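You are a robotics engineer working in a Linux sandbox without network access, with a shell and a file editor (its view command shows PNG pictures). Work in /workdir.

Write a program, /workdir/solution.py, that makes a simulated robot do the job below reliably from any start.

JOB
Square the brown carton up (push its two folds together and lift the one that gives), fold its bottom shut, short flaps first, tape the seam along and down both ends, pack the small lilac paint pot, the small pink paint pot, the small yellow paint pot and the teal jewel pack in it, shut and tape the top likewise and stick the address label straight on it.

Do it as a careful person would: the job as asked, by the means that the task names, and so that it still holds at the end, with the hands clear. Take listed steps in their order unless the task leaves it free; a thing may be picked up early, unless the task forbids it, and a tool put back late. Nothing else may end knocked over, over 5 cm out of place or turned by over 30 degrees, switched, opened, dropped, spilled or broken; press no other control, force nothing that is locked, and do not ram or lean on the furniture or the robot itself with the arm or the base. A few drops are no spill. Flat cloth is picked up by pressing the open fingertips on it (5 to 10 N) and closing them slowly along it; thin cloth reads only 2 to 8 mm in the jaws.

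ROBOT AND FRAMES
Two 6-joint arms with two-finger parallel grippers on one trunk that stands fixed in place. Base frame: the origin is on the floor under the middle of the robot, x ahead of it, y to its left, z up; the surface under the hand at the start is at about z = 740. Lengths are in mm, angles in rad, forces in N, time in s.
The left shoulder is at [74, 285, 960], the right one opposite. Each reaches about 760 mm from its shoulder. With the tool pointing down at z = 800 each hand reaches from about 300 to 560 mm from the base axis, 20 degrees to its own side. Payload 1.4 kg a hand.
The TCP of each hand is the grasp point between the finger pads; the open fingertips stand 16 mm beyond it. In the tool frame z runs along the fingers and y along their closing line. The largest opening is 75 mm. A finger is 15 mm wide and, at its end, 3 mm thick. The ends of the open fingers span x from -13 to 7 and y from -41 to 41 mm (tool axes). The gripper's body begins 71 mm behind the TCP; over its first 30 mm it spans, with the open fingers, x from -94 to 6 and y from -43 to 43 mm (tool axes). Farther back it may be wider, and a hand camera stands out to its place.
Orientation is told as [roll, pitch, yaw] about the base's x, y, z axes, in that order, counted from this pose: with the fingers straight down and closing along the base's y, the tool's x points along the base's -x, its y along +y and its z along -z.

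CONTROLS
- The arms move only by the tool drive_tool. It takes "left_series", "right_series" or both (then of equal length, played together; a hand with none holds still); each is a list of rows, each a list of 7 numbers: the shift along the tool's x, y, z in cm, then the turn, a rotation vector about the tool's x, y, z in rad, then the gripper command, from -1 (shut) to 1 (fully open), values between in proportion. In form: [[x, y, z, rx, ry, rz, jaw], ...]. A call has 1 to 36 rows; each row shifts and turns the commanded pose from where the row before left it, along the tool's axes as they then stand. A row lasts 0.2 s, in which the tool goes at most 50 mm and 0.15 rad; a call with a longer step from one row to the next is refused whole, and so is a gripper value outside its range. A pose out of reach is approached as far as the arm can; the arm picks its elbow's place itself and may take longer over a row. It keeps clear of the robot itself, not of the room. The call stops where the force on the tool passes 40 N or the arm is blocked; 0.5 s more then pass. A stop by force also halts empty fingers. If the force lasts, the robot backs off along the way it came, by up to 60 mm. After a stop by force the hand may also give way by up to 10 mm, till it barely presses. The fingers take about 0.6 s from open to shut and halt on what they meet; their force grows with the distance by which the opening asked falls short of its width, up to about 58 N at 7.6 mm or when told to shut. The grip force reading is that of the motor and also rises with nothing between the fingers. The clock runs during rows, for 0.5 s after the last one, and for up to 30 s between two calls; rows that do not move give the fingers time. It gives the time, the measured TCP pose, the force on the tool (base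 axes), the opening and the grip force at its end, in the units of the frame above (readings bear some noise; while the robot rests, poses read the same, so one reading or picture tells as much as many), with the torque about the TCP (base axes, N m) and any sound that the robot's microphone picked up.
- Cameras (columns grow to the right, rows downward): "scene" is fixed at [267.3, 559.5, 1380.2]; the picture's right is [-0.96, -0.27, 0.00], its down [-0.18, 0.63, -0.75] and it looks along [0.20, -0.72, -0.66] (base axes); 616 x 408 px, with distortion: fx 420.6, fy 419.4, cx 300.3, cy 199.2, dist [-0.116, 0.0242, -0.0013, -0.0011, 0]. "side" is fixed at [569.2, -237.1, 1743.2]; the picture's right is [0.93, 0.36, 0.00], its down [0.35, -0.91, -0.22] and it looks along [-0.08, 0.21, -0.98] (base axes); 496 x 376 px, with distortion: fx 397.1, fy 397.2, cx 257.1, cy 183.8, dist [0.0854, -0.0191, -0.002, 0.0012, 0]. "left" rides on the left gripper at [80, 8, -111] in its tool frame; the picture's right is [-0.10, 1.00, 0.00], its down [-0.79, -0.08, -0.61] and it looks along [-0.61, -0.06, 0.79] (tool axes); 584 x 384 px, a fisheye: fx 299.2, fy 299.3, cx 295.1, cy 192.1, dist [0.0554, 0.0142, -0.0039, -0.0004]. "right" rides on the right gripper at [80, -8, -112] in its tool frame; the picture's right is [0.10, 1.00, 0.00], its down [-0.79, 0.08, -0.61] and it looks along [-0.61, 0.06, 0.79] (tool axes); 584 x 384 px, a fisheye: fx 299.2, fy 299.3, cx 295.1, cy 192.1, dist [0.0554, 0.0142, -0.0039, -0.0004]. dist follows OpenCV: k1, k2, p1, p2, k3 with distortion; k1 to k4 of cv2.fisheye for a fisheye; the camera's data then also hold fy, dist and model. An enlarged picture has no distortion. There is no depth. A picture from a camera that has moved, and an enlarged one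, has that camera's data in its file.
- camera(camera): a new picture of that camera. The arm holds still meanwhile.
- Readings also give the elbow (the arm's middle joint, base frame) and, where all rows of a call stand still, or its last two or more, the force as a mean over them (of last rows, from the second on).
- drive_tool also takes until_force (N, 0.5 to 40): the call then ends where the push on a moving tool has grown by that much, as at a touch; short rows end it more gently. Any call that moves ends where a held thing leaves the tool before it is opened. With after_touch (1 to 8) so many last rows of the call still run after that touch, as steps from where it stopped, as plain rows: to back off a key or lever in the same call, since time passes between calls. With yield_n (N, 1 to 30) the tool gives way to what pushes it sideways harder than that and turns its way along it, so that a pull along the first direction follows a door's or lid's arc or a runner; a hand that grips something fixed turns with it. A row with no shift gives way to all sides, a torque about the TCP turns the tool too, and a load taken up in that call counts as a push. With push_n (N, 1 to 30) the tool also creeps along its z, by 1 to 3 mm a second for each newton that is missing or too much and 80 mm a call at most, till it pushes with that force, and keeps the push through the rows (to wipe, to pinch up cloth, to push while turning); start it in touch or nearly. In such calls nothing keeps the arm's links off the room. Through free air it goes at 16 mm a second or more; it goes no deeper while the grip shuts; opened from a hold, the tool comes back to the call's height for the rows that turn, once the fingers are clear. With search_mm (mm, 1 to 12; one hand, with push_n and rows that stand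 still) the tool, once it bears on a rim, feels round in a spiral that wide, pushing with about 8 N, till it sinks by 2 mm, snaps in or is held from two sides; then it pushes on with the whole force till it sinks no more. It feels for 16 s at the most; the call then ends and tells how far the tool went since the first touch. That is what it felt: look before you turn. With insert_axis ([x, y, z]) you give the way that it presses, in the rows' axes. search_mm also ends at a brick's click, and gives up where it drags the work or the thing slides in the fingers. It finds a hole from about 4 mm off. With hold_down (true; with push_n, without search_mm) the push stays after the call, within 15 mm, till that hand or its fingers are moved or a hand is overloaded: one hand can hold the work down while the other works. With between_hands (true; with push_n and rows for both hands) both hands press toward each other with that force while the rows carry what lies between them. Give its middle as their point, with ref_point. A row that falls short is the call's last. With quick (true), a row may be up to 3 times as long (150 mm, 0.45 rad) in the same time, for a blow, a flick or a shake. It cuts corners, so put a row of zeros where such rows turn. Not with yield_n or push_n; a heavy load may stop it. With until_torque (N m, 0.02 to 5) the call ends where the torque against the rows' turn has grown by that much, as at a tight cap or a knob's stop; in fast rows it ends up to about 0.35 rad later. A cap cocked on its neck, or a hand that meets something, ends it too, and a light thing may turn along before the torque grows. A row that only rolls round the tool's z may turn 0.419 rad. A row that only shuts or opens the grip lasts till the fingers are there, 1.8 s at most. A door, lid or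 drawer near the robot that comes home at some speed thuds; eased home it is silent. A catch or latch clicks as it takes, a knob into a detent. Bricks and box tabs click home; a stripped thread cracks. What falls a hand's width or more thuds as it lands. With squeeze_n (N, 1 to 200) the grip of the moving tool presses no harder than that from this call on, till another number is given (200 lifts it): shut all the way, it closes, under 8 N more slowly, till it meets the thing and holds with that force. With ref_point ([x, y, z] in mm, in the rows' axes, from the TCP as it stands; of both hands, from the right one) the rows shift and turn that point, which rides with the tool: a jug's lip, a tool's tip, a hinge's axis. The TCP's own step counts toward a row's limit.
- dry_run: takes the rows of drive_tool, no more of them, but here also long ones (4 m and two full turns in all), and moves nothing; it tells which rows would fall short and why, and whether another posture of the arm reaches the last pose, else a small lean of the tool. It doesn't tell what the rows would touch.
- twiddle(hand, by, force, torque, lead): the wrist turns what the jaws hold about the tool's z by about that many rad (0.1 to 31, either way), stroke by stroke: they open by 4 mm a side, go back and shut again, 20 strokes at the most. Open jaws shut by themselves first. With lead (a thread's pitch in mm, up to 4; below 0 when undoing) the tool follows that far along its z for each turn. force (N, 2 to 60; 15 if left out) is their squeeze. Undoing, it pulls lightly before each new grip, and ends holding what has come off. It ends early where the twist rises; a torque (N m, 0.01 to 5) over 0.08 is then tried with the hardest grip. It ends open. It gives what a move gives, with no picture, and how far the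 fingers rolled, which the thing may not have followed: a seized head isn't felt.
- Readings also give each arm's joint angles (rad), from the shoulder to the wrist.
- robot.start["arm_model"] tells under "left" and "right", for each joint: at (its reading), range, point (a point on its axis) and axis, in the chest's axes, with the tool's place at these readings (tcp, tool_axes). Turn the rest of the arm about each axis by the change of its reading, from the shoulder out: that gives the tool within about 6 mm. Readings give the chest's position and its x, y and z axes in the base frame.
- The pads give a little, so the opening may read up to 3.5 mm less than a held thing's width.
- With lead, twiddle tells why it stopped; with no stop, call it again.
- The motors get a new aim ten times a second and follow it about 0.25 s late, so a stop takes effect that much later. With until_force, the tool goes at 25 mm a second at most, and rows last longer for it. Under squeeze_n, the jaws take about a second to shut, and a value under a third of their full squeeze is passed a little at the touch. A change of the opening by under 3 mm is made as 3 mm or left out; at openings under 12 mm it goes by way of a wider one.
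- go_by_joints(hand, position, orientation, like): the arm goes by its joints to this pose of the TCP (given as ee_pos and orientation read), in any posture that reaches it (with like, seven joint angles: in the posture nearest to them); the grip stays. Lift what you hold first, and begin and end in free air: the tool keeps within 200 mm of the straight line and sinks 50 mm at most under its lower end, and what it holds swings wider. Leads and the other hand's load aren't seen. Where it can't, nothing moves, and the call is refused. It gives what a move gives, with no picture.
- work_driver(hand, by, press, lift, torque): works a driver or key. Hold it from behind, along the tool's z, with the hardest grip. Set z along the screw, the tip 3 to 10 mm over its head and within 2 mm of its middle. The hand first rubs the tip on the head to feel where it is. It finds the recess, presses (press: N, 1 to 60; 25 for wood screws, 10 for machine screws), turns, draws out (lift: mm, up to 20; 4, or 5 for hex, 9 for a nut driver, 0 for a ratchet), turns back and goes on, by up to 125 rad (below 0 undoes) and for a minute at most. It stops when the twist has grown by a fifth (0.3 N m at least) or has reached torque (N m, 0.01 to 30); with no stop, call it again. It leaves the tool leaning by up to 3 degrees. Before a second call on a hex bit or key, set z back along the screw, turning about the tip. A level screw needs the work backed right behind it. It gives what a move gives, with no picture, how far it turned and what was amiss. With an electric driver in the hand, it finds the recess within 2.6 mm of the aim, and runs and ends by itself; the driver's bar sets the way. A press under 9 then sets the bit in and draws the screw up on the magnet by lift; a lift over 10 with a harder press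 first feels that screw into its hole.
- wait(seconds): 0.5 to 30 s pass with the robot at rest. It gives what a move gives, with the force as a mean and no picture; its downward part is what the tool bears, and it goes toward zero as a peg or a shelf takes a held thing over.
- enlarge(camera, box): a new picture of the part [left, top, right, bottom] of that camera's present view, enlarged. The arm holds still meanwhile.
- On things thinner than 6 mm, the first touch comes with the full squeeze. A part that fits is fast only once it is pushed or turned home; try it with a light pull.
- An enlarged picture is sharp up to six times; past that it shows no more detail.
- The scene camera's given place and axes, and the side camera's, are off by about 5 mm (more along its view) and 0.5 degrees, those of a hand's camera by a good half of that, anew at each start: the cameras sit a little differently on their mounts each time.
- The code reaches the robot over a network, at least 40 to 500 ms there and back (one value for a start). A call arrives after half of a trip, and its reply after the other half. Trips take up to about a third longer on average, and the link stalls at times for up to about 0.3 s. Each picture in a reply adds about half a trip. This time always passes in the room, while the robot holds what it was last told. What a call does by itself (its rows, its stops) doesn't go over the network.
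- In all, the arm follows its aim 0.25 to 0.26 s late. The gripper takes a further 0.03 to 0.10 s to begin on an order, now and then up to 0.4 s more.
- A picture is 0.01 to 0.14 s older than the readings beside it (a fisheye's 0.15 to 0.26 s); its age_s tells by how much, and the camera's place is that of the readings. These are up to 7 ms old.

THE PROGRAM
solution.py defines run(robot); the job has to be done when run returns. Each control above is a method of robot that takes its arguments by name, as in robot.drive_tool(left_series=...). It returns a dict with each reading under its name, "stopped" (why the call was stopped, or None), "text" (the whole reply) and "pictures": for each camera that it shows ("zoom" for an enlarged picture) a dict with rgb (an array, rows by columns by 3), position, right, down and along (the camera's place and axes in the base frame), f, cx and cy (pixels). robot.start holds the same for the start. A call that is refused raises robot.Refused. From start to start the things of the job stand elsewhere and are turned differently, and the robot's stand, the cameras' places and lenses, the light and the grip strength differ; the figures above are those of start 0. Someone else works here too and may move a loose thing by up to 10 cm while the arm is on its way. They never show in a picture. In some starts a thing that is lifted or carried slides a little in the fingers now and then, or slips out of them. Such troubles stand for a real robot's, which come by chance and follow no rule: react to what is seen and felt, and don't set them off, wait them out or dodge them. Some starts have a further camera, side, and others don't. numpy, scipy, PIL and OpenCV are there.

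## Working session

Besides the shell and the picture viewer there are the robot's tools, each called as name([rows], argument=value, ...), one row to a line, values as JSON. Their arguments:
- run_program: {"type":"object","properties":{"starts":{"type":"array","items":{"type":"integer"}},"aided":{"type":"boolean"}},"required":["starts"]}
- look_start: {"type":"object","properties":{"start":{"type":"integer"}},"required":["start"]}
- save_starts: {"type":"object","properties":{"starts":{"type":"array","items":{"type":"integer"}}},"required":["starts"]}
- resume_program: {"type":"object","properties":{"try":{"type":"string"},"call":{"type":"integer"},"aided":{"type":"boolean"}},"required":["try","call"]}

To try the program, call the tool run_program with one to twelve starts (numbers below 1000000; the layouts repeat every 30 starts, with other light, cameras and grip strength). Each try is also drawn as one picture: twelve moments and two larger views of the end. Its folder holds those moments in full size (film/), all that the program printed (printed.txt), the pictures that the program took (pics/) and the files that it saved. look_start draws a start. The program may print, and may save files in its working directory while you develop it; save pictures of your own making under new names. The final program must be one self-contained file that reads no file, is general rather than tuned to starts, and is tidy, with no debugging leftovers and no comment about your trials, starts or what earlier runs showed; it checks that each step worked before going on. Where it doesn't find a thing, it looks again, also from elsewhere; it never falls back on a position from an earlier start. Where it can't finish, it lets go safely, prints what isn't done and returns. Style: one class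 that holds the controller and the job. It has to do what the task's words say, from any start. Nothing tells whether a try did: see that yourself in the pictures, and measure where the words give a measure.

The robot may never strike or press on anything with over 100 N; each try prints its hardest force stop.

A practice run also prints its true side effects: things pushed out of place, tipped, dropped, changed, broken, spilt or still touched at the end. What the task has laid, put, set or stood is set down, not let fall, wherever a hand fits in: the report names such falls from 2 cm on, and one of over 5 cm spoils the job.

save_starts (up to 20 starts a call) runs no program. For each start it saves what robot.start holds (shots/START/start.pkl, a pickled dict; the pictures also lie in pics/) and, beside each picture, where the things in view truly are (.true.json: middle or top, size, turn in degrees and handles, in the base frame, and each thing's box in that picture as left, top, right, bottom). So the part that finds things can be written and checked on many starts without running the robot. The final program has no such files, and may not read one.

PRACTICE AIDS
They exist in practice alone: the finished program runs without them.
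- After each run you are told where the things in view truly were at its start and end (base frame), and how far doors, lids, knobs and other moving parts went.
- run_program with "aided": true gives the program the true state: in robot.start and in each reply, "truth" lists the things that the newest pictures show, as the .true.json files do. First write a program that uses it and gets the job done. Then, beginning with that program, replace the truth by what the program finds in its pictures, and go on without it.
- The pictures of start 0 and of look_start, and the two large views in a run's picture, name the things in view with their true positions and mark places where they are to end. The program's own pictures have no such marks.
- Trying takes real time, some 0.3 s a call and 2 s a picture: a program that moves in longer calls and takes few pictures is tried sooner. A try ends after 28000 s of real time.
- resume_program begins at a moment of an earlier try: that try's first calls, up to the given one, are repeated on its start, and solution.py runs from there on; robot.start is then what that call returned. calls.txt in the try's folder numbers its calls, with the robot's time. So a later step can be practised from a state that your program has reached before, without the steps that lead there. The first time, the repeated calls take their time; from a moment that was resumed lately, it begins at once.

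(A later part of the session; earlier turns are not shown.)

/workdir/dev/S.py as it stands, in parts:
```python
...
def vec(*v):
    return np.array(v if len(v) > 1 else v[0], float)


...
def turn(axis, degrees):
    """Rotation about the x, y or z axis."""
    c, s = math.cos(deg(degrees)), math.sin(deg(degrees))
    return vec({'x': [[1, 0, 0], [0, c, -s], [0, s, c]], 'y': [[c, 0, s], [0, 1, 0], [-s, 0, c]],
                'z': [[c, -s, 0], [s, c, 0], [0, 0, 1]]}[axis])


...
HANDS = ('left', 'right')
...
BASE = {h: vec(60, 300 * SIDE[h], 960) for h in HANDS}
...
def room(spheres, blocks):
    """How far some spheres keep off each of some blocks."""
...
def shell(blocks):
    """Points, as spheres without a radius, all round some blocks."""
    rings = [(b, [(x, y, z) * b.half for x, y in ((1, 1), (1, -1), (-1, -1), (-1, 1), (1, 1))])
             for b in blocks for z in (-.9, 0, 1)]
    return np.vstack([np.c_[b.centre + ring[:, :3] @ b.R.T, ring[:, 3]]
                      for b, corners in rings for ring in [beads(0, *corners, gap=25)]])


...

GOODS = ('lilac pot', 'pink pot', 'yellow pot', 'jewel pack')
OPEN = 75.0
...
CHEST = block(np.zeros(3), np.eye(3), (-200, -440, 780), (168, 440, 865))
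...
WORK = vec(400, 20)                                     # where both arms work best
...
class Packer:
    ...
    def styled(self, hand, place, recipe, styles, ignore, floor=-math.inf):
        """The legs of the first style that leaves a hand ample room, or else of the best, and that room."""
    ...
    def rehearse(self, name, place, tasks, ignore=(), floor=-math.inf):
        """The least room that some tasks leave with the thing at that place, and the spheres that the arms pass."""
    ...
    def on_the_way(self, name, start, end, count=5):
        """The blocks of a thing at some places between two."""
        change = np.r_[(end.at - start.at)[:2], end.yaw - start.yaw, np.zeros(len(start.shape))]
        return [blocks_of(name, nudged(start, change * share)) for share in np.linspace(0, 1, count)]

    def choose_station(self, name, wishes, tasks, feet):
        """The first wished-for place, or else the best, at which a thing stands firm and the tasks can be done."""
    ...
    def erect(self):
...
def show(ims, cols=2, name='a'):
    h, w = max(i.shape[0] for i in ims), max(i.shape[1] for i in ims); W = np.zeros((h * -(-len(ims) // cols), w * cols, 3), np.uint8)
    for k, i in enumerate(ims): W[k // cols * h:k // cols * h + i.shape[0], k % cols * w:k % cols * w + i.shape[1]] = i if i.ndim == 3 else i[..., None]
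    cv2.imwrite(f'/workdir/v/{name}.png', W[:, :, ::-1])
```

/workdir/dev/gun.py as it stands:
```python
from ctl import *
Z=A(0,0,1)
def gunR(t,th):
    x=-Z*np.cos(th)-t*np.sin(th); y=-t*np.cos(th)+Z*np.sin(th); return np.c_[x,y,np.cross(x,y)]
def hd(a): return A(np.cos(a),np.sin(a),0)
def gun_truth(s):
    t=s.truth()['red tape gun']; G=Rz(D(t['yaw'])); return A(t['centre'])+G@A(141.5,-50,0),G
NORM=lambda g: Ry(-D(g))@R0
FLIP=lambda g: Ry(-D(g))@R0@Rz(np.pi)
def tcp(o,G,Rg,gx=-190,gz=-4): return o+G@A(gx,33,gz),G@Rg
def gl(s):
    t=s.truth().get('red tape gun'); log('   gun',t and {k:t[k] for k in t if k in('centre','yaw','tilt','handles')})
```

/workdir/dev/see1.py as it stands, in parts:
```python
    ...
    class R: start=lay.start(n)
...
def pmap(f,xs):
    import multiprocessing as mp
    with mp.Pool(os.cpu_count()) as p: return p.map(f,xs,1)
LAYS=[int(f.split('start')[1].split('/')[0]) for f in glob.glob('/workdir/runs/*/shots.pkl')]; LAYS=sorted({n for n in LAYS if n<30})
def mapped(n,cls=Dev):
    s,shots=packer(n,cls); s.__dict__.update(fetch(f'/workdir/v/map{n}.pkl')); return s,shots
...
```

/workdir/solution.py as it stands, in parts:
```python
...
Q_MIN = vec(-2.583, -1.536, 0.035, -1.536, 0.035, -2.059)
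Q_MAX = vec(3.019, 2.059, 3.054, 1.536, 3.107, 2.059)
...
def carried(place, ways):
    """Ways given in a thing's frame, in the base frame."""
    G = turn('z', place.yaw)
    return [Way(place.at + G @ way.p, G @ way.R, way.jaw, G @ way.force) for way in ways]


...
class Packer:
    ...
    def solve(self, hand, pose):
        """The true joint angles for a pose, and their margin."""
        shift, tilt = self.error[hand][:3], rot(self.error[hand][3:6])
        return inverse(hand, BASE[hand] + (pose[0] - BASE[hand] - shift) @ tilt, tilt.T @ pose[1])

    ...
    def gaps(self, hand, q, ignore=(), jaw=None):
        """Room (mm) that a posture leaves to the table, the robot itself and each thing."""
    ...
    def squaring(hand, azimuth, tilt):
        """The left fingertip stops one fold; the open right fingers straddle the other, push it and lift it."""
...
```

```bash
cd /workdir; cat dev/mock.py dev/box.py; cat x/long.py x/gunlib.py
```

```text
"""python3 dev/mock.py [q-left q-right from solution.MOCKPOSE] : ideal robot, reach check only"""
import sys,os,runpy,pickle,traceback,numpy as np
os.makedirs('/tmp/mock',exist_ok=True); os.chdir('/tmp/mock'); open('log.txt','w')
G=runpy.run_path('/workdir/solution.py'); G=G['run'].__globals__; Dev,H,Way=G['Dev'],G['HANDS'],G['Way']
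class Robot:
    start=pickle.load(open('/workdir/shots/%s/start.pkl'%G.get('MOCKSTART',24),'rb')); t=0
    def __getattr__(m,n): return lambda **k: dict(m.start,text='',stopped=None,t=m.t,pictures=dict(m.start['pictures'],zoom=m.start['pictures']['scene']))
R=Robot(); low={}
def play(s,plans,**k):
    for h,p in plans.items():
        s.command[h],s.goal[h],s.bias[h]=p[-1]; m=min(s.solve(h,w)[1] for _,w,_ in p)
        if m<.03: print('low margin',h,round(m,2),[f.lineno for f in traceback.extract_stack() if 'solution' in f.filename][:-2],min((s.solve(h,w) for _,w,_ in p),key=lambda x:x[1])[0].round(2).tolist())
    R.t+=.2*len(p)+.8
Dev.play=play; Dev.pose=lambda s,h: s.goal[h][:2] if s.goal[h].p is not None else G.get('MOCKPOSE',G['PARK'])[h][:2]; Dev.save=lambda s,n='':None; Dev.width=lambda s,h: max(s.goal[h].jaw,G.get('MOCKWIDTH',21.8))
_T=G['Dev'].restore
def restore(s,*a): _T(s,*a); s.T.setdefault('red tape gun',dict(centre=[400,330,769],yaw=5)); s.T.update(G.get('MOCKT',{}))
Dev.restore=restore
try: G['run'](R)
except Exception as e: print([(f.lineno,f.line[:60]) for f in traceback.extract_tb(e.__traceback__) if 'solution' in f.filename],repr(e))
print('sim time',round(R.t))
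from gun import *
import itertools
TIP=A(0,0,16)
def boxT(s):
    t=s.truth().get('brown carton inside')
    return (A(t['top']),t['yaw']) if t else None
def bl(s,*a):
    T=s.truth(); o=''
    for n,t in sorted(T.items(),key=lambda x:x[0].split()[::-1]):
        if 'now' in t and abs(t['now'])>1.5 and not(n.endswith('wall') and abs(t['now']-90)<3): o+=' '+''.join(w[0] for w in n.split()[2:]).rstrip('f')+'=%d'%t['now']
    t=T.get('brown carton inside'); c=T.get('brown carton')
    log(f'#{s.n}',*a,'T:',o,t and (t['top'],t['yaw']),c and c.get('tilt'))
def marg(h,poses): return min(ik(h,p[0],p[1])[1] for p in poses)
def scan(h,fn,*ranges,top=6):
    out=sorted(((round(marg(h,fn(*a)),2),a) for a in itertools.product(*ranges)),reverse=True)
    return out[:top]
def dirR(az,tilt,roll=0): return Rz(D(az))@Ry(-D(tilt))@R0@Rz(D(roll))
class Flap:
    """hinge point o, inward unit e, hand orientation R (or fn of angle), tool contact c"""
    def __init__(f,h,o,e,R,r=63,c=A(-3,0,16),off=2): f.h,f.o,f.e,f.R,f.r,f.c,f.off=h,o,e,R,r,c,off
    def tip(f,a,F=0,d=0,r=None):
        R=f.R(a) if callable(f.R) else f.R; a=D(a); u=f.e*np.sin(a)+Z*np.cos(a); n=f.e*np.cos(a)-Z*np.sin(a)
        return f.o+u*(r or f.r)-n*(f.off+d)-R@f.c,R,0,n*F
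    def where(f,s):
        p,R=s.meas(f.h); v=p+R@f.c-f.o; a=np.arctan2(v@f.e,v[2]); n=f.e*np.cos(a)-Z*np.sin(a)
        return A(np.degrees(a),np.hypot(v@f.e,v[2]),v@np.cross(Z,f.e),-s.F(f.h)@n)
def fold(s,fl,a,end,F=2,n=30,da=6,fmax=16,every=2):
    for i in range(n):
        s.move(**{f.h:f.tip(a+da,F) for f in fl},step=10)
        w=[f.where(s) for f in fl]
        if i%every==0: bl(s,F,*w)
        b=np.mean([x[0] for x in w]); F=round(float(np.clip(F+(a+da-b)*.25,0,fmax)),1); a=b
        if a>end or F>=fmax: break
    return a,F
CORN=A([(-4,-2.5,16),(-4,2.5,16),(7,-2.5,16),(7,2.5,16)])
def support(R,n):
    d=CORN@(R.T@n); w=np.exp((d-d.max())/1.); return R@(w@CORN/w.sum())
def touch(P,R,n,F=0,d=0): return P-n*d-support(R,n),R,0,n*F
class Flap:
    def __init__(f,h,o,e,R,r=60): f.h,f.o,f.e,f.R,f.r=h,o,e,R,r
    def un(f,a): a=D(a); return f.e*np.sin(a)+Z*np.cos(a),f.e*np.cos(a)-Z*np.sin(a)
    def tip(f,a,F=0,d=0,r=None):
        u,n=f.un(a); return touch(f.o+u*(r or f.r),f.R(a) if callable(f.R) else f.R,n,F,d+2)
    def where(f,s):
        p,R=s.meas(f.h); a=45
        for _ in range(3):
            n=f.un(a)[1]; v=p+support(R,n)+2*n-f.o; a=np.degrees(np.arctan2(v@f.e,v[2]))
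        return A(a,np.hypot(v@f.e,v[2]),v@np.cross(Z,f.e),-s.F(f.h)@n)
def lack(s,h):
    """force at the tip that would bring the hand from where it is to its goal"""
    q=ik(h,*s.meas(h))[0]; e=ik(h,*s.goal[h])[0]-q; J=jac(h,q); J=J[:3]+np.cross(J[3:].T,s.meas(h)[1]@TIP/1000).T
    w=1/(FRIC*KP)
    return np.linalg.lstsq(J.T*w[:,None],KP*e*w,rcond=None)[0]
def fold(s,fl,angs,F0,gain=.7,cap=18,every=1,rad=0):
    X={f.h:np.zeros(2) for f in fl}; S={f.h:0 for f in fl}
    for i,a in enumerate(angs):
        W={}
        for f in fl:
            u,n=f.un(a); W[f.h]=(*f.tip(a)[:3],n*min(cap,F0(a)+X[f.h][0])+u*(X[f.h][1]-rad*min(a/15,1))+np.cross(u,n)*S[f.h])
        s.move(**W,step=10); o=[]
        for f in fl:
            u,n=f.un(a); d=lack(s,f.h); X[f.h]=np.clip(X[f.h]+gain*A(d@n,d@u),-8,8); S[f.h]=np.clip(S[f.h]+gain*d@np.cross(u,n),-3,3); o+=[f.where(s),X[f.h]]
        if i%every==0: bl(s,a,*o)
def trial(opts):
    f='/workdir/dev/counter'; n=int(open(f).read()) if os.path.exists(f) else 0
    if 'mock' not in os.getcwd(): open(f,'w').write(str(n+1))
    log('trial',opts[n%len(opts)]); return opts[n%len(opts)]
def edge(c,psi,h,a,along,az,N=7.5,lift=0,z=917,reach=13):
    e=heading(psi-90*SIDE[h]); u=e*np.sin(deg(a))+UP*np.cos(deg(a)); n=e*np.cos(deg(a))-UP*np.sin(deg(a))
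    P=vec(c[0],c[1],z)-e*77+u*76-n*1.7*min(a/30,1)+heading(psi)*along
    R=aim(az,np.interp(a,[0,50,90],[92,86,78])); 
    return Way(P+lift*UP-R@vec(7,0,16-reach),R,0,np.zeros(3) if lift else n*N*min(1,(a+3)/8)-u*np.interp(a,[0,20,70],[11,9,0]))
def run(robot):
    s=resume(robot,n=117); s.look('side'); s.bl(); c,psi=vec(411,21,0),39
    AZ={'left':-55,'right':92}; AL={'left':15,'right':-15}
    W=lambda a,**k:{h:edge(c,psi,h,a,AL[h],AZ[h],**k) for h in HANDS}
    log([marg(h,[W(a)[h] for a in range(0,91,10)]) for h in HANDS])
    log(s.goal)
    s.swing_to(**{h:[w._replace(p=w.p+heading(psi+90*SIDE[h])*d+dz*UP,R=aim(AZ[h],t)) for d,dz,t in ((55,-30,65),(50,35,88))] for h,w in W(0,lift=10).items()})
    s.swing_to(**W(0,lift=45)); s.move(**W(0,lift=8),hold=1); s.settle(*HANDS); s.report(*HANDS); zoom(s,'scene',vec(411,21,950),110); s.bl(); s.save('over edges')
    s.move(**{h:w._replace(force=-11*UP) for h,w in W(0).items()},hold=1); s.report(*HANDS); zoom(s,'scene',vec(411,21,950),110)
    for a in (8,16,26,38,50,62,76,90):
        s.move(**W(a),step=8); s.report(*HANDS); s.bl(a)
        if a in(26,62,90): zoom(s,'scene',vec(411,21,950),110); s.bl(a)
    s.save('long shut')
MOCKPOSE={'left':Way(vec(355,90,975),aim(-51,50)),'right':Way(vec(465,-48,975),aim(100,50))}
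GRIP=vec(-190,33,-4); FLIP=aim(0,0,180)
def gun_axes(travel,lean):
    t=heading(travel); x=-UP*np.cos(deg(lean))-t*np.sin(deg(lean)); z=np.cross(UP,t); return np.c_[x,np.cross(z,x),z]
def gunT(s):
    t=s.T['red tape gun']; G=turn('z',t['yaw']); return vec(t['centre'])+G@vec(141.5,-50,0),G
def gl(s):
    t=s.fresh.get('red tape gun'); log('   gun',t and {k:t[k] for k in t if k in('centre','yaw','tilt','handles')})
def up(w,d): return w._replace(p=w.p+d*UP)
def bar(c,psi,along,az=94,tilt=82,over=22,z=918.7,N=0,lift=0):
    R=aim(az,tilt); P=vec(c[0],c[1],z+lift)+heading(psi)*along+heading(az)*over
    return Way(P-R@vec(7,0,16),R,0,-N*UP)
def roller(P,psi,lean,F=(0,0,0)):
    G=gun_axes(psi,lean); return Way(P+G@GRIP,G@FLIP,0,vec(F))
def inhand(s):
    t=s.fresh.get('red tape gun')
    if t: p,R=s.pose('left'); log('   in hand: centre',(vec(t['centre'])-p)@R,'(48.5 -17 -4) handle',(vec(t['handles'][0])-p)@R,'(-45 0 -4)')
def barway(c,psi,along,a,az=94,tilt=84,N=None,lift=0,over=13):
    R=aim(az,tilt); k=77-76*np.sin(deg(a))+over
    P=vec(c[0],c[1],918.7+76*np.cos(deg(a))+lift)+heading(psi)*along+heading(az)*k/np.sin(deg(az-psi))
    return Way(P-R@vec(7,0,16),R,0,-UP*(0 if lift else np.interp(a,[47,90],[3,18]) if N is None else N))
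def others(s): log('   other',[(n,{k:v for k,v in t.items() if k not in('name','box')}) for n,t in s.fresh.items() if not re.search('pot|pack|carton|gun|label|shirt',n)])
def tipway(P,az,tilt,F=(0,0,0),roll=0):
    R=aim(az,tilt,roll); return Way(vec(P)-R[:,2]*16,R,0,vec(F))
def clear(h,w,B,skip=0):
    sp=body(chain(h,inverse(h,w[0],w[1])[0]),w.jaw or 0); d=np.min([clearance(sp,b) for b in B],0); loc=(sp[:,:3]-w[0])@w[1]
    d[loc[:,2]>16-skip]=999; k=d.argmin(); return '%.0f@%s'%(d[k],loc[k].round().astype(int).tolist())
def tipR(P,R,F=(0,0,0)): return Way(vec(P)-R[:,2]*16,R,0,vec(F))
def world24(s,gun=None):
    I=np.eye(3); B=lambda x,y,a,sx,sy,h: [block(vec(x,y,TABLE),turn('z',a),(-sx/2,-sy/2,0),(sx/2,sy/2,h))]
    s.things.update(lilac=B(312,-321,0,45,45,38),pink=B(469,-315,0,45,45,38),yellow=B(297,-185,0,45,45,38),pack=B(377,-411,26,70,45,26),feeder=B(615,-314,-96,120,145,75),
      wall=[block(np.zeros(3),I,(0,-900,0),(1500,-555,2000))],card=[block(vec(770,60,0),turn('z',-10),(-130,-200,0),(130,200,1000))])
    if gun: s.things['gun']=B(*gun,307,125,58)
def cartonB(c,psi,h): return [block(vec(c[0],c[1],TABLE),turn('z',psi),(-114,-79,0),(114,79,h))]
def tipgap(s,h,w,B,skip=22):
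    sp=body(chain(h,s.solve(h,w)[0]),w.jaw or 0); return min(clearance(sp[(sp[:,:3]-w[0])@w[1][:,2]<16-skip],b).min() for b in B)
```

```bash
cd /workdir; cat x/gun3.py x/gun4.py x/tape1.py x/tape2.py x/tape3.py
```

```text
exec(open('/workdir/x/gunlib.py').read())
def run(robot):
    s=resume(robot,'047_start24',142); s.verbose=True
    s.look('left'); gl(s); o,G=gunT(s)
    w=Way(o+G@GRIP,G@aim(0,5),55)
    s.swing_to(left=up(w,60)); s.move(left=up(w,40)); s.settle('left');s.report('left'); s.move(left=w,step=10,hold=1); s.settle('left'); s.report('left'); s.grip('left',0)
    s.load['left']=(4.3,vec(-70,0,6)); G2=turn('z',56); w2=Way(vec(295,225,w.p[2]),G2@aim(0,5),0)
    s.move(left=[up(w,20)._replace(jaw=0),up(w2,20)],step=12,swing=.07); s.move(left=up(w2,3),step=6); s.settle('left'); s.load['left']=None; s.move(left=w2,hold=1)
    s.grip('left',55); s.move(left=up(w2,80)._replace(jaw=55),hold=3); s.look('left'); gl(s); o,G=gunT(s)
    w=Way(o+G@GRIP,G@FLIP,55); s.swing_to(left=up(w,80),hold=4); s.look('left'); gl(s); s.move(left=up(w,40),hold=3); s.look('left'); s.settle('left'); s.report('left'); s.look('left'); gl(s); s.save('over flipped')
    log(s.joints('left')[0]*10,s.bias['left']*1000)
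MOCKT={'red tape gun':dict(centre=list(vec(295,225,769)+turn('z',56)@vec(190-141.5,17,0)),yaw=56)}
exec(open('/workdir/x/gunlib.py').read())
def run(robot):
    s=resume(robot,'048_start24',166); s.verbose=True
    o,G=gunT(s); w=Way(o+G@GRIP,G@FLIP,55)
    for d in (25,15,8,0):
        s.move(left=up(w,d),step=5,hold=2)
    s.look('left'); gl(s); zoom(s,'scene',w.p,60)
    s.grip('left',0); s.look('left'); gl(s)
    s.save('flipped grip'); s.load['left']=(4.3,vec(70,0,0)); s.contact['left']=vec(190,33,-4)
    s.move(left=up(w,120)._replace(jaw=0),step=12,hold=3); s.look('left'); gl(s)
    s.swing_to(left=roller(vec(330,150,1040),39,10),hold=4); s.look('left'); gl(s); zoom(s,'scene',vec(330,150,1100),130)
    s.save('gun up')
MOCKT={'red tape gun':dict(centre=list(vec(295,225,769)+turn('z',56)@vec(190-141.5,17,0)),yaw=56)}
exec(open('/workdir/x/gunlib.py').read())
GRIP=vec(-206,33,-6)
def run(robot):
    s=resume(robot,'049_start24',179); s.verbose=True; c,psi=vec(409,24,0),39; t=heading(psi); n=heading(psi+90); s.contact['left']=vec(206,33,-6)
    R=aim(90,60); W=lambda d,z: Way(c-t*92+n*d+UP*z-R[:,2]*16,R,0)
    s.swing_to(right=W(-130,900)); s.move(right=[W(-100,835),W(-38,835),W(-100,835),W(-160,960)],step=12); s.call('camera',camera='side'); s.bl(); c,psi=boxT(s); c[2]=0; psi=wrap(psi,180); t=heading(psi)
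    s.swing_to(left=roller(c-t*170+UP*1000+heading(psi+90)*30,psi,0),right=barway(c,psi,40,47,lift=60))
    s.move(right=barway(c,psi,40,47,lift=20)); s.settle('right')
    s.move(right=[barway(c,psi,40,a) for a in (47,58,68,78,90)],step=8,hold=2); zoom(s,'side',c+UP*917,60); s.bl('bar'); c,psi=boxT(s); c[2]=0; psi=wrap(psi,180); t=heading(psi)
    P=lambda a,z: c+t*a+UP*z
    s.move(left=[roller(P(-150,940),psi,0),roller(P(-140,862),psi,0)],step=20); s.settle('left'); zoom(s,'side',c+UP*917,60); inhand(s); s.c,s.psi=c,psi; s.save('at wall')
    s.move(left=roller(P(-126,862),psi,0,t*4),step=5,hold=3); zoom(s,'side',c+UP*917,60); inhand(s); s.bl()
    s.move(left=roller(P(-126,915),psi,0,t*4),step=5,hold=1); zoom(s,'side',c+UP*917,60); s.bl(); others(s)
    s.move(left=[roller(P(-114-12*np.cos(deg(a)),919+12*np.sin(deg(a))),psi,a/9,(t*np.cos(deg(a))*4-UP*np.sin(deg(a))*6)) for a in (0,30,60,90)],step=4)
    s.move(left=roller(P(-65,931),psi,10,-UP*10),step=5,hold=1); zoom(s,'side',c+UP*917,60); zoom(s,'scene',c+UP*917,90); s.bl(); inhand(s); others(s)
    s.save('on top')
MOCKT={'brown carton inside':dict(top=[400,35,911],yaw=21)}
exec(open('/workdir/x/gunlib.py').read())
GRIP=vec(-198,33,-7)
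def run(robot):
    s=resume(robot,'051_start24',201); s.verbose=True; c,psi=s.c,s.psi; t=heading(psi); s.contact['left']=vec(198,33,-7); Z=np.zeros(3)
    P=lambda a,z: c+t*a+UP*z
    def shot(): zoom(s,'scene',P(40,917),90); s.bl(); inhand(s)
    s.move(left=roller(P(-45,931),psi,10,-UP*12+t*1),step=5)
    g=s.goal['right']; s.move(right=[Way(force=Z),Way(g.p+20*UP),Way(g.p+40*UP-g.R[:,2]*90)],step=15); shot()
    s.move(left=roller(P(95,931),psi,10,-UP*12+t*1),step=8); shot()
    s.swing_to(right=barway(c,psi,-45,90,lift=25)); s.move(right=barway(c,psi,-45,90,N=15),step=8,hold=1); shot(); s.save('at far edge')
    s.move(left=roller(P(105,931),psi,55,-UP*4+t*1),step=8); shot()
    s.move(left=[roller(P(113+12*np.sin(deg(a)),919+12*np.cos(deg(a))),psi,55,(-t*np.sin(deg(a))*3-UP*np.cos(deg(a))*3)) for a in (0,30,60,90)],step=4); shot()
    s.move(left=roller(P(125,862),psi,58,-t*3.5),step=5,hold=1); shot(); s.save('down the end')
    for th in (45,35,25):
        s.move(left=roller(P(125+max(0,(40-th)*.45),862),psi,th,-t*3.5),step=5,hold=1); shot()
    s.save('leaned')
exec(open('/workdir/x/gunlib.py').read())
GRIP=vec(-198,33,-7)
def run(robot):
    s=resume(robot,'052_start24',221); s.verbose=True; c,psi=s.c,s.psi; t=heading(psi); Z=np.zeros(3)
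    P=lambda a,z: c+t*a+UP*z
    s.move(left=[roller(P(135,862),psi,30),roller(P(160,875),psi,35),roller(P(150,960),psi,25)],step=10)
    s.swing_to(left=roller(vec(400,300,900),60,10))
    g=s.goal['right']; s.move(right=[Way(force=Z),Way(g.p+20*UP),Way(g.p+60*UP-g.R[:,2]*120)],step=15); zoom(s,'scene',P(40,900),90); s.bl(); zoom(s,'side',P(0,900),60); s.save('taped')
    for w in (peek(s,'right',P(-112,900),200,65,25),):
        log(w.p,marg('right',[w])); s.swing_to(right=[up(s.goal['right'],60),w],hold=5); s.look('right')
    zoom(s,'scene',vec(700,200,870),130)
```

```bash
cd /workdir; cat x/flip3.py x/lab1.py x/lab2.py; ls runs | tr '\n' ' '; sed -n '/^def run/,$p' runs/025_start24/solution.py | head -60
```

```text
exec(open('/workdir/x/gunlib.py').read())
def run(robot):
    s=resume(robot,'057_start24',245); s.verbose=True; c,psi=vec(380,37,0),28; t=heading(psi); n=heading(psi+90); B=s.things['carton']
    def W1(h,R,a,z,spin=0,gap=0,N=0): return tipR(c+t*a+UP*z+n*SIDE[h]*(80+gap),rot(n*deg(spin))@R,-n*SIDE[h]*N)
    A,Z0=-85,826; top=-15; r=220
    path=[(A,Z0,0),(A+15,880,-5),(A+45,935,-15),(top,972,-25),(top,972,10)]+[(top+r*np.sin(deg(f)),740+r*np.cos(deg(f)),10) for f in (10,20,30,38)]+[(top+140,880,10),(top+140,838,10)]
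    RR={}
    for h in HANDS:
        sc=lambda o:(lambda R:min(s.ease(h,[W1(h,R,A,Z0+10,0,30)]+[W1(h,R,*p) for p in path],('carton',*HANDS)),2.5*tipgap(s,h,W1(h,R,A,Z0),B)))(lean(psi+o[0],-SIDE[h]*o[1],o[2]))
        o=max(itertools.product((-45,-30,-15,0,15,30),(45,55,65,75),(-15,0,15,30,45)),key=sc); log(h,o,sc(o)); RR[h]=lean(psi+o[0],-SIDE[h]*o[1],o[2])
    W=lambda *a:{h:W1(h,RR[h],*a) for h in HANDS}
    s.move(**W(A,Z0+10,0,30)); s.move(**W(A,Z0,0,12)); s.settle(*HANDS); s.bl(); s.save('beside')
    s.move(**W(A,Z0,0,0,5.5),step=4,hold=2); zoom(s,'scene',c+UP*880,130); s.bl()
    for p in path[1:]:
        s.move(**W(*p,0,5.5),step=8,swing=.05,hold=2); zoom(s,'scene',c+UP*880,130); s.bl(vec(p))
    s.move(**W(*p,25,0),step=8,hold=2); zoom(s,'scene',c+UP*880,130); s.bl()
    s.save('flipped')
exec(open('/workdir/x/gunlib.py').read())
def lab(s): log('   label',[{k:t[k] for k in t if k in('centre','yaw','tilt','size','foot_top_z')} for n,t in s.fresh.items() if 'label' in n])
def run(robot):
    s=resume(robot,'060_start24',254); s.verbose=True; L=vec(601,-312,815); u=heading(-6); P=L-u*40
    for tilt in (55,65,75):
        for roll in (90,-90): log(tilt,roll,s.ease('right',[tipway(P-u*d,-6,tilt,roll=roll)._replace(jaw=30) for d in (0,40)],('feeder',)))
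    tilt,roll=max(itertools.product((65,),(90,-90)),key=lambda o:s.ease('right',[tipway(P-u*d,-6,o[0],roll=o[1])._replace(jaw=30) for d in (0,40)],('feeder',)))
    W=lambda d,z=0,jaw=30,t=tilt: tipway(P+u*d+UP*z,-6,t,roll=roll)._replace(jaw=jaw)
    def shot(): zoom(s,'scene',s.goal['right'].p+u*50,55); lab(s)
    s.travel(right=W(-40,15)); s.move(right=W(-25),step=8); s.settle('right'); shot(); s.move(right=W(0),step=6); s.settle('right'); shot(); s.look('right'); s.save('at label')
    s.grip('right',0); shot()
    for d,z in ((3,20),(8,45),(14,75),(14,120)):
        s.move(right=W(d,z,0),step=5,hold=2); shot()
    s.look('right'); s.save('label up')
exec(open('/workdir/x/gunlib.py').read())
def lab(s): log('   label',[list(t.get(k) for k in('centre','yaw','tilt','foot_top_z')) for n,t in s.fresh.items() if n=='address label'])
def run(robot):
    s=resume(robot,'061_start24',272); s.verbose=True; c,psi=vec(380,37,918.7),28; t=heading(psi); n=heading(psi+90); M=c-n*30
    W=lambda a,z,jaw=0,tilt=55: tipway(M+t*a+UP*z,psi,tilt,roll=-90)._replace(jaw=jaw)
    log([s.ease('right',[W(a,z)],('carton',)) for a,z in((-10,90),(-40,4))])
    def shot(): zoom(s,'scene',M+UP*20,65); lab(s); s.bl()
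    s.travel(right=W(-10,100)); s.settle('right'); shot()
    s.move(right=[W(-10,72),W(-22,52)],step=5,hold=1); shot()
    s.move(right=[W(-33,28),W(-40,6)],step=5,hold=1); shot(); s.save('laid')
    o=max(itertools.product((-90,-70,-50,-30),(35,50,65)),key=lambda o:s.ease('left',[tipway(M+t*a,*o) for a in(0,45)],('carton',))); L=lambda a,z=0,N=0: tipway(M+t*a+UP*(z+2),*o,-N*UP); log(o,s.ease('left',[L(0),L(45)],('carton',)))
    s.travel(left=L(40,40)); s.move(left=[L(40,8),L(40,0,6)],step=6,hold=2); s.move(left=L(5,0,6),step=6,hold=2); shot()
    s.move(right=W(-40,12,14),hold=3); shot(); s.move(right=W(-75,16,14),step=4,hold=1); shot(); s.move(right=W(-120,50,14),step=10); shot()
    s.move(left=L(-45,0,6),step=6,hold=2); shot(); s.move(left=[L(-45),L(-45,60)],step=10); s.travel(left=Way(vec(330,250,1000),aim(-20,20),75)); shot(); zoom(s,'side',M,50); lab(s)
003_start1 004_start0 005_start0 006_start0 007_start0 008_start0 008_start1 008_start33 009_start0 010_start0 011_start0 012_start0 013_start22 014_start24 015_start24 016_start24 017_start24 018_start24 019_start24 020_start24 021_start24 022_start24 023_start24 024_start24 025_start24 026_start24 027_start24 028_start24 029_start24 030_start24 031_start24 032_start24 033_start0 033_start1 033_start22 033_start24 034_start24 035_start24 036_start24 037_start24 038_start0 038_start0x 038_start24 038_start24x 038_start24y 038_start33 039_start0 039_start24 040_start1 040_start15 040_start24 040_start6 041_start24 042_start24 043_start24 044_start24 045_start24 046_start24 047_start24 048_start24 049_start24 050_start24 051_start24 052_start24 053_start24 054_start24 055_start24 056_start24 057_start24 058_start24 059_start24 060_start24 061_start24 062_start24 063_start0 063_start10 063_start11 063_start12 063_start13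 063_start2 063_start3 063_start4 063_start5 063_start7 063_start8 063_start9 def run(robot):
    s=Ctl(robot); s.load('024_start24',41); Y=Rz(D(18)); o=A(409,34,740); s.verbose=False
    P=lambda x,y,z: o+Y@A(x,y,z)
    C=lambda a: P(0,-110-150*np.cos(D(a)),150*np.sin(D(a)))
    RC=Y@Ry(D(-15))@Rx(D(25))@R0
    K=lambda a,dy=0,dz=0: C(a)+Y@A(0,20+dy,-9+dz)-RC@A(0,0,16)
    def release():
        s.move(right=[(K(c,-3,-2),RC) for c in range(125,94,-5)],step=10); s.angles()
        s.move(right=[(K(90,0,5),RC),(K(90,-30,5),RC)],step=5); s.angles()
        s.move(right=[(K(90,-60,5),RC),(K(90,-110,5),RC)],step=5); s.angles(); s.call('wait',seconds=20); s.angles()
    def again():
        a=s.truth()['brown carton back wall']['now']; a=180-a
        s.move(left=[(P(0,160,80),Y@Rx(D(-52))@R0),(P(0,135,9),None),(P(0,120,9),None)],right=[(K(a,-20,5),RC),(K(a,0,0),RC)])
        s.move(right=[(K(b,8,-10),RC) for b in (80,90,100,108)],step=10); s.angles()
        s.move(left=[(P(0,190,60),None),(P(-100,330,200),R0)])
    s.move(right=[(K(c,0,-12),RC) for c in (115,120,125,128)],step=10); s.angles(); release(); s.save()
    again(); s.move(right=[(K(c,0,-12),RC) for c in (115,120,125,128)],step=10); s.angles()
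    for _ in range(3): s.call('wait',seconds=30); s.report(['right'])
    release(); s.cam('scene'); s.save()
```

```bash
cd /workdir; export OMP_NUM_THREADS=1 OPENBLAS_NUM_THREADS=1; cd v; cat > ../dev/t.py <<'E'
from see1 import *
class Stop(Exception): pass
class Q(Dev):
    def prepare(s,name,wishes,tasks,feet):
        t=time.process_time(); st=s.choose_station(name,wishes,tasks,feet); now=s.places[name]
        val,passed=s.rehearse(name,st,tasks,GOODS); blocks=sum(s.on_the_way(name,now,st,9),[])
        inway=[n[:4] for n in GOODS if min(room(passed,s.things[n]).min(),room(shell(s.things[n]),blocks).min())<10]
        per=[round(s.styled(h,st,*task[h],(name,'table',*HANDS,*GOODS))[1]) for task in tasks for h in task]
        raise Stop(f'from {now.at[:2].round()} {now.yaw:.0f} to {st.at[:2].round()} {st.yaw:.0f} ease {val:.0f} {per} way {inway} cpu {time.process_time()-t:.1f}')
def job(n):
    s,_=mapped(n,Q)
    try: s.erect()
    except Stop as e: return f'{n} {e}'
    except Exception as e: return f'{n} '+traceback.format_exc()[-400:]
print('\n'.join(pmap(job,LAYS)))
E
time python3 ../dev/t.py
```

```text
0 from [449. 103.] 89 to [374. -74.] 87 ease 9 [9, 13, 34, 31] way ['lila', 'yell', 'jewe'] cpu 4.4
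1 from [510.  34.] 62 to [322. -73.] 95 ease 9 [9, 15, 16, 22] way ['pink', 'jewe'] cpu 7.5
2 from [390.   1.] 90 to [400. -72.] 111 ease 5 [6, 5, 17, 39] way ['yell'] cpu 7.2
3 from [461.  22.] 107 to [374. -73.] 95 ease 7 [8, 7, 29, 31] way ['lila', 'pink', 'yell'] cpu 6.0
4 from [434. 133.] 155 to [400.  68.] 118 ease 2 [2, 10, 20, 36] way ['pink'] cpu 4.3
5 from [499.  51.] 82 to [322.   5.] 95 ease 7 [10, 7, 18, 29] way ['pink', 'yell', 'jewe'] cpu 7.0
6 from [409. 191.] 149 to [374. 146.] 102 ease 0 [0, 11, 0, 36] way [] cpu 3.2
7 from [484.  59.] 91 to [374.  56.] 95 ease 8 [13, 8, 27, 33] way [] cpu 2.1
8 from [428.  30.] 102 to [322. -48.] 95 ease 7 [7, 12, 22, 26] way ['lila', 'pink', 'yell'] cpu 6.3
9 from [445.  -6.] 76 to [322. -74.] 95 ease 9 [9, 12, 19, 23] way ['pink', 'jewe'] cpu 5.5
10 from [524.  26.] 98 to [426.   4.] 103 ease 5 [5, 7, 19, 31] way ['lila', 'yell'] cpu 2.1
11 from [381.  13.] 127 to [322. -49.] 103 ease 2 [2, 20, 5, 19] way ['lila'] cpu 6.5
12 "/workdir/v/../dev/t.py", line 5, in prepare
    t=time.process_time(); st=s.choose_station(name,wishes,tasks,feet); now=s.places[name]
                              ~~~~~~~~~~~~~~~~^^^^^^^^^^^^^^^^^^^^^^^^
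  File "/workdir/dev/S.py", line 1187, in choose_station
    raise Trouble(f'there is no room on the table to work on the {name}')
S.Trouble: there is no room on the table to work on the blank

13 from [493.  95.] 61 to [ 400. -100.] 71 ease 8 [9, 8, 34, 22] way ['lila', 'yell', 'jewe'] cpu 7.4
15 from [285. 412.] 138 to [452. 224.] 109 ease 6 [6, 24, 30, 39] way ['lila', 'yell', 'jewe'] cpu 2.3
24 from [407.  35.] 109 to [374. -47.] 95 ease 10 [10, 10, 18, 35] way ['lila', 'pink', 'yell'] cpu 4.0
real	0m40.765s
user	1m19.949s
sys	0m0.147s
```

```bash
cd /workdir; export OMP_NUM_THREADS=1 OPENBLAS_NUM_THREADS=1; cat >> dev/see1.py <<'E'
def plan_view(s,extra=(),spheres=None,k=2.6,title=''):
    "top view, robot at the bottom"
    W,H=int(1300/k),int(900/k); im=np.full((H,W,3),255,np.uint8); P=lambda p:(int((680-p[1])/k),int((900-p[0])/k))
    G=turn('z',s.table.yaw); cv2.fillPoly(im,[np.int32([P(s.table.at+G@vec(x,y,0)) for x,y in((0,0),(900,0),(900,s.table.shape[0]),(0,s.table.shape[0]))])],(215,235,215))
    def box(b,c): cv2.polylines(im,[np.int32([P(b.centre+b.R@(b.half*(x,y,0))) for x,y in((1,1),(1,-1),(-1,-1),(-1,1))])],True,c,1)
    C={'blank':(160,90,20),'carton':(160,90,20),'tape gun':(255,0,0),'lilac pot':(150,90,255),'pink pot':(255,60,200),'yellow pot':(200,170,0),'jewel pack':(0,170,170)}
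    if spheres is not None:
        for q in spheres[spheres[:,2]-spheres[:,3]<820]: cv2.circle(im,P(q),max(1,int(q[3]/k)),(170,170,255),-1)
    for n,bs in s.things.items():
        for b in bs[:1] if n=='card' else bs: box(b,C.get(n,(0,0,0)))
    box(CHEST,(120,120,120))
    for b in extra: box(b,(0,0,255))
    for h in HANDS: cv2.circle(im,P(BASE[h]),int(50/k),(0,0,0),1)
    cv2.drawMarker(im,P(WORK),(0,0,0),0,8); cv2.putText(im,str(title),(4,14),0,.5,(0,0,0)); return im
E
cd v; cat > ../dev/t.py <<'E'
from see1 import *
show([plan_view(mapped(n)[0],title=n,k=3.3) for n in LAYS],4)
E
python3 ../dev/t.py
```

```text
(no output)
```

View /workdir/v/a.png

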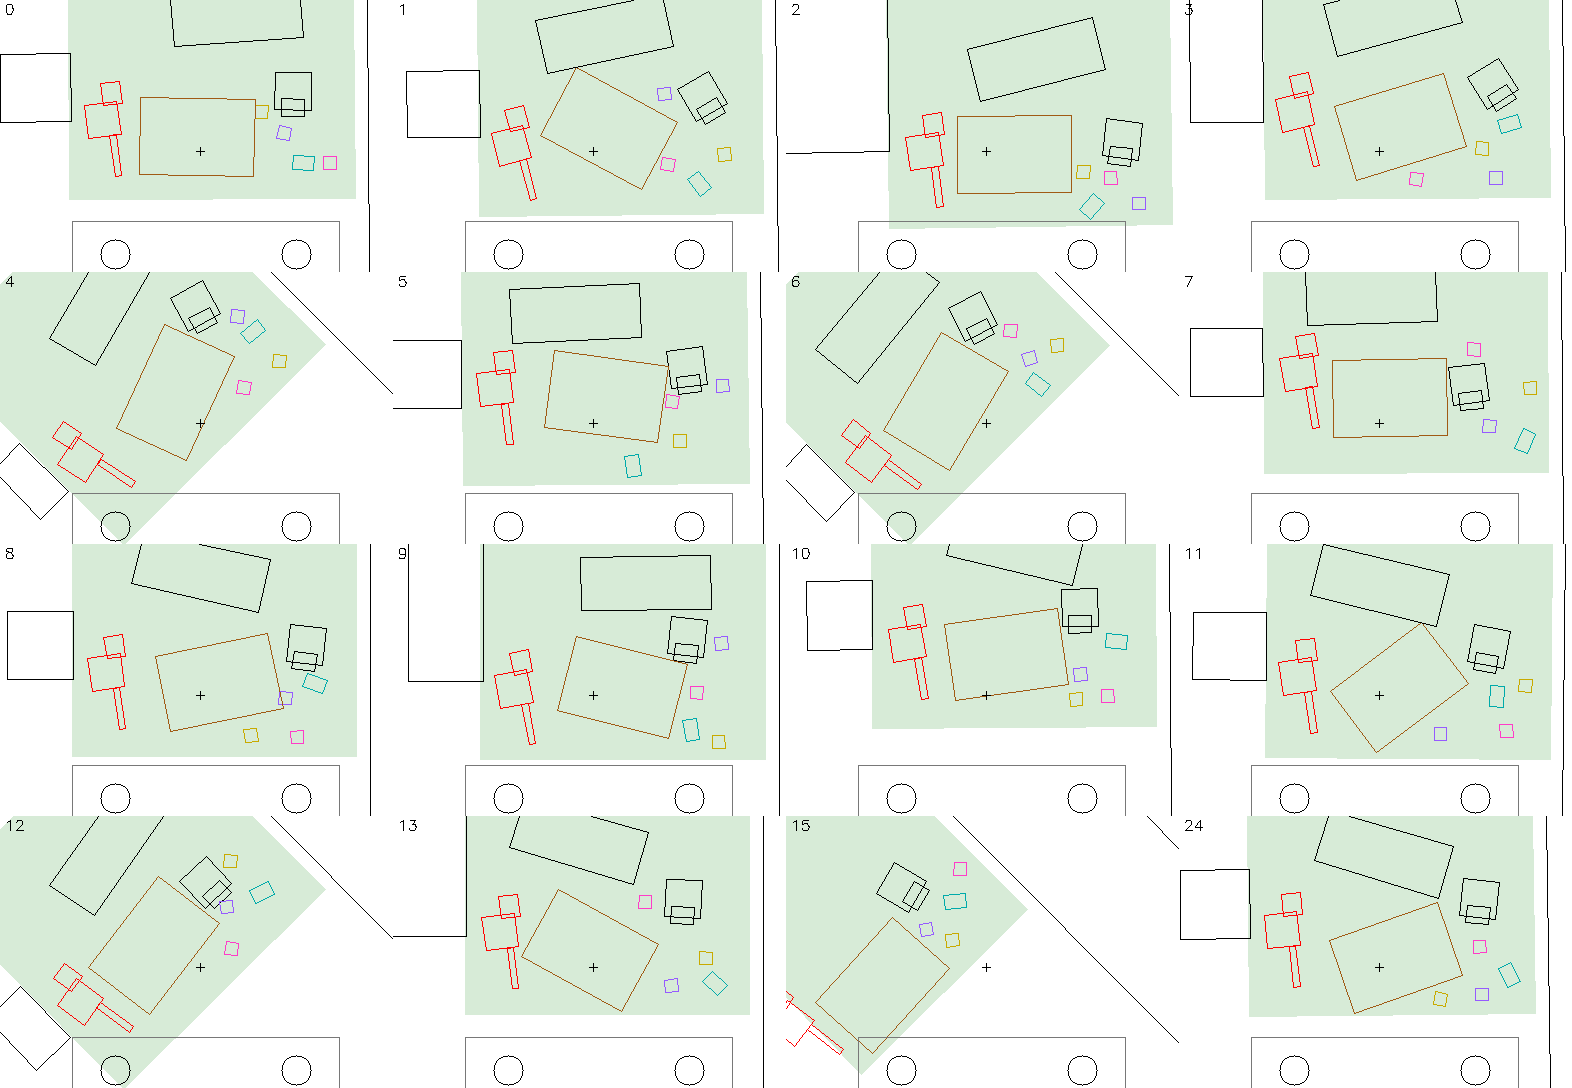

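```bash
cd /workdir; export OMP_NUM_THREADS=1 OPENBLAS_NUM_THREADS=1; cat >> dev/see1.py <<'E'
def why(s,h,legs,ignore):
    "worst item of each leg"
    names=['table','chest','shoulder']+([] if HANDS[h=='left'] in ignore else ['arm'])+[n for n,bs in s.things.items() if n not in ignore for b in bs]; o=[]
    for leg in legs:
        w=[]
        for k,way in enumerate(leg):
            q,m=s.solve(h,way); g=s.gaps(h,q,ignore,way.jaw); j=int(np.argmin(np.minimum(q-Q_MIN,Q_MAX-q)))
            w+=[(g.min(),f'{names[g.argmin()][:5]}@{k}'),(100*m,f'j{j}@{k}' if abs(min((q-Q_MIN).min(),(Q_MAX-q).min())-m)<1e-6 else f'reach@{k}')]
        o.append('%.0f:%s'%min(w))
    return ' '.join(o)
E
cd v; cat > ../dev/t.py <<'E'
from see1 import *
s,_=mapped(24); pl=s.places['blank']; print(pl.at,pl.yaw)
ig=('blank','table',*HANDS,*GOODS)
for h,sts in (('left',[(-90,5),(-90,20),(-90,30),(-110,20),(-70,20),(-130,30),(-50,30)]),('right',[(-90,5),(-90,15),(-90,25),(-90,35)])):
  for st in sts:
    print(h,st,why(s,h,[carried(pl,l) for l in s.squaring(h,*st)],ig))
for l in s.squaring('right',-90,15):
    print([ (w.p+16*w.R[:,2]).round().tolist() for w in l])
for l in s.squaring('left',-90,15):
    print([ (w.p+16*w.R[:,2]).round().tolist() for w in l])
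E
python3 ../dev/t.py; sed -n '/^def run/,$p' ../runs/024_start24/solution.py | head -40;  sed -n '/^def run/,$p' ../runs/023_start24/solution.py | head -40
```

```text
[407.   34.8   0. ] 109.03649411896032
left (-90, 5) 79:table@0 21:table@0 9:table@1 9:table@0 -3:tape @1
left (-90, 20) 58:j2@0 22:table@0 10:table@1 9:tape @9 4:tape @1
left (-90, 30) 43:j2@0 22:table@0 10:table@1 8:tape @9 8:tape @0
left (-110, 20) 70:j2@0 22:table@0 10:table@1 10:table@0 -2:tape @1
left (-70, 20) 52:j2@0 22:table@0 10:table@1 8:tape @9 8:tape @0
left (-130, 30) 66:j2@0 22:table@0 10:table@1 10:table@9 -8:tape @1
left (-50, 30) 42:j5@0 22:table@0 10:table@1 10:table@9 -1:j2@2
right (-90, 5) 38:label@0 15:label@0 7:table@0 7:table@0 35:reach@0 36:reach@0 5:j3@5
right (-90, 15) 40:label@0 12:label@0 7:table@0 7:table@0 71:j3@0 75:j3@0 42:j3@5
right (-90, 25) 45:label@0 16:label@0 7:table@0 8:table@0 100:j3@0 104:j3@0 72:j3@5
right (-90, 35) 50:label@0 22:table@0 8:table@0 8:table@0 120:j2@0 107:table@2 102:j3@5
[[-241.0, -5.0, 823.0]]
[[-239.0, -5.0, 767.0]]
[[-239.0, -5.0, 753.0], [-227.0, -5.0, 753.0], [-227.0, -5.0, 753.0]]
[[-227.0, -5.0, 753.0], [-226.0, -5.0, 763.0], [-223.0, -5.0, 778.0], [-214.0, -5.0, 803.0], [-201.0, -5.0, 827.0], [-175.0, -5.0, 856.0], [-142.0, -5.0, 878.0], [-108.0, -5.0, 890.0], [-70.0, -5.0, 891.0], [-41.0, -5.0, 885.0]]
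[[-41.0, -5.0, 885.0], [-41.0, -5.0, 885.0], [-41.0, -5.0, 885.0]]
[[-22.0, -5.0, 874.0], [-5.0, -5.0, 859.0], [2.0, -5.0, 851.0]]
[[-14.0, -5.0, 869.0], [-41.0, -5.0, 885.0], [-70.0, -5.0, 891.0], [-95.0, -5.0, 898.0], [-130.0, -5.0, 904.0], [-160.0, -5.0, 942.0]]
[[131.0, -5.0, 813.0]]
[[127.0, -5.0, 755.0]]
[[127.0, -5.0, 743.0], [115.0, -5.0, 743.0], [115.0, -5.0, 743.0]]
[[115.0, -5.0, 743.0], [115.0, -5.0, 743.0], [115.0, -5.0, 743.0], [115.0, -5.0, 743.0], [115.0, -5.0, 743.0], [115.0, -5.0, 743.0], [115.0, -5.0, 743.0], [115.0, -5.0, 743.0], [115.0, -5.0, 743.0], [116.0, -4.0, 743.0]]
[[116.0, -4.0, 743.0], [161.0, -4.0, 768.0], [226.0, -4.0, 873.0]]
def run(robot):
    s=Ctl(robot); s.load('023_start24',34); Y=Rz(D(18)); o=A(409,34,740); s.verbose=False
    P=lambda x,y,z: o+Y@A(x,y,z)
    C=lambda a: P(0,-110-150*np.cos(D(a)),150*np.sin(D(a)))
    RC=Y@Ry(D(-15))@Rx(D(25))@R0
    K=lambda a,dy=0,dz=0: C(a)+Y@A(0,20+dy,-9+dz)-RC@A(0,0,16)
    s.move(left=(P(0,120,9),Y@Rx(D(-52))@R0)); s.report(H); s.angles()
    s.move(right=[(K(b,8,-10),RC) for b in (90,100,108)],step=10); s.report(H); s.angles()
    s.move(left=(P(0,190,60),None,0,A(0,0,0))); s.angles()
    s.move(left=(P(-100,330,200),R0)); s.angles(); s.save()
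    for b in (120,140,155):
        s.move(right=[(K(c,0,-10),RC) for c in range(110,b+1,5)],step=10); s.report(['right']); s.angles()
        s.cam('scene')
        s.move(right=[(K(c,-3,-4),RC) for c in range(b,109,-5)],step=10); s.angles(); s.save()
    for b in (100,90,80,70,60):
        s.move(right=(K(b,-3,-2),RC),step=10); s.angles()
    s.move(right=(K(60,-30,50),RC)); s.cam('scene'); s.angles(); s.call('wait',seconds=30); s.angles(); s.save()
def run(robot):
    s=Ctl(robot); s.load('015_start24',24); Y=Rz(D(18)); o=A(409,34,740); s.verbose=False
    P=lambda x,y,z: o+Y@A(x,y,z)
    C=lambda a: P(0,-110-150*np.cos(D(a)),150*np.sin(D(a)))
    for a,f in [(15,16),(25,11),(35,7),(50,5),(65,4)]:
        s.move(left=(None,None,None,Y@A(0,-f,-2)),right=(C(a)+Y@A(0,-4,9),Y@Ry(-D(a*.25))@Rx(D(-6-a*.1))@R0,0,Y@A(0,f,0)),step=8); s.report(['right']); s.angles()
    s.move(left=(None,None,None,Y@A(0,0,-2)),right=[(C(45)+Y@A(0,-4,5),None,0,A(0,0,0)),(C(30)+Y@A(0,-20,5),None)],step=10); s.cam('scene'); s.angles(); s.save()
    a=s.truth()['brown carton left wall']['now']
    RC=Y@Ry(D(-15))@Rx(D(25))@R0
    K=lambda a,dy=0,dz=0: C(a)+Y@A(0,20+dy,-9+dz)-RC@A(0,0,16)
    s.move(right=[(K(a,-20,40),RC,45),(K(a,-20,5),RC),(K(a,0,3),RC)],step=15); s.report(H); s.angles()
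    s.move(right=[(K(b,8,-5),RC) for b in (50,60,70,80)],step=10); s.report(H); s.angles(); s.cam('scene'); s.save()
    s.move(left=(P(0,170,60),None,0,A(0,0,0)),right=(K(85,8,-12),RC))
    s.move(left=(P(-60,260,200),R0)); s.angles()
    for b in (110,130,145,155):
        s.move(right=[(K(c,6,-10),RC) for c in range(90,b+1,5)],step=10); s.report(['right']); s.angles()
        if b==145: s.cam('scene')
        s.move(right=[(K(c,-3,2),RC) for c in range(b,b-76,-5)],step=10); s.angles()
    s.move(right=(K(90,-20,50),RC)); s.cam('scene'); s.angles(); s.call('wait',seconds=30); s.angles(); s.save()
```

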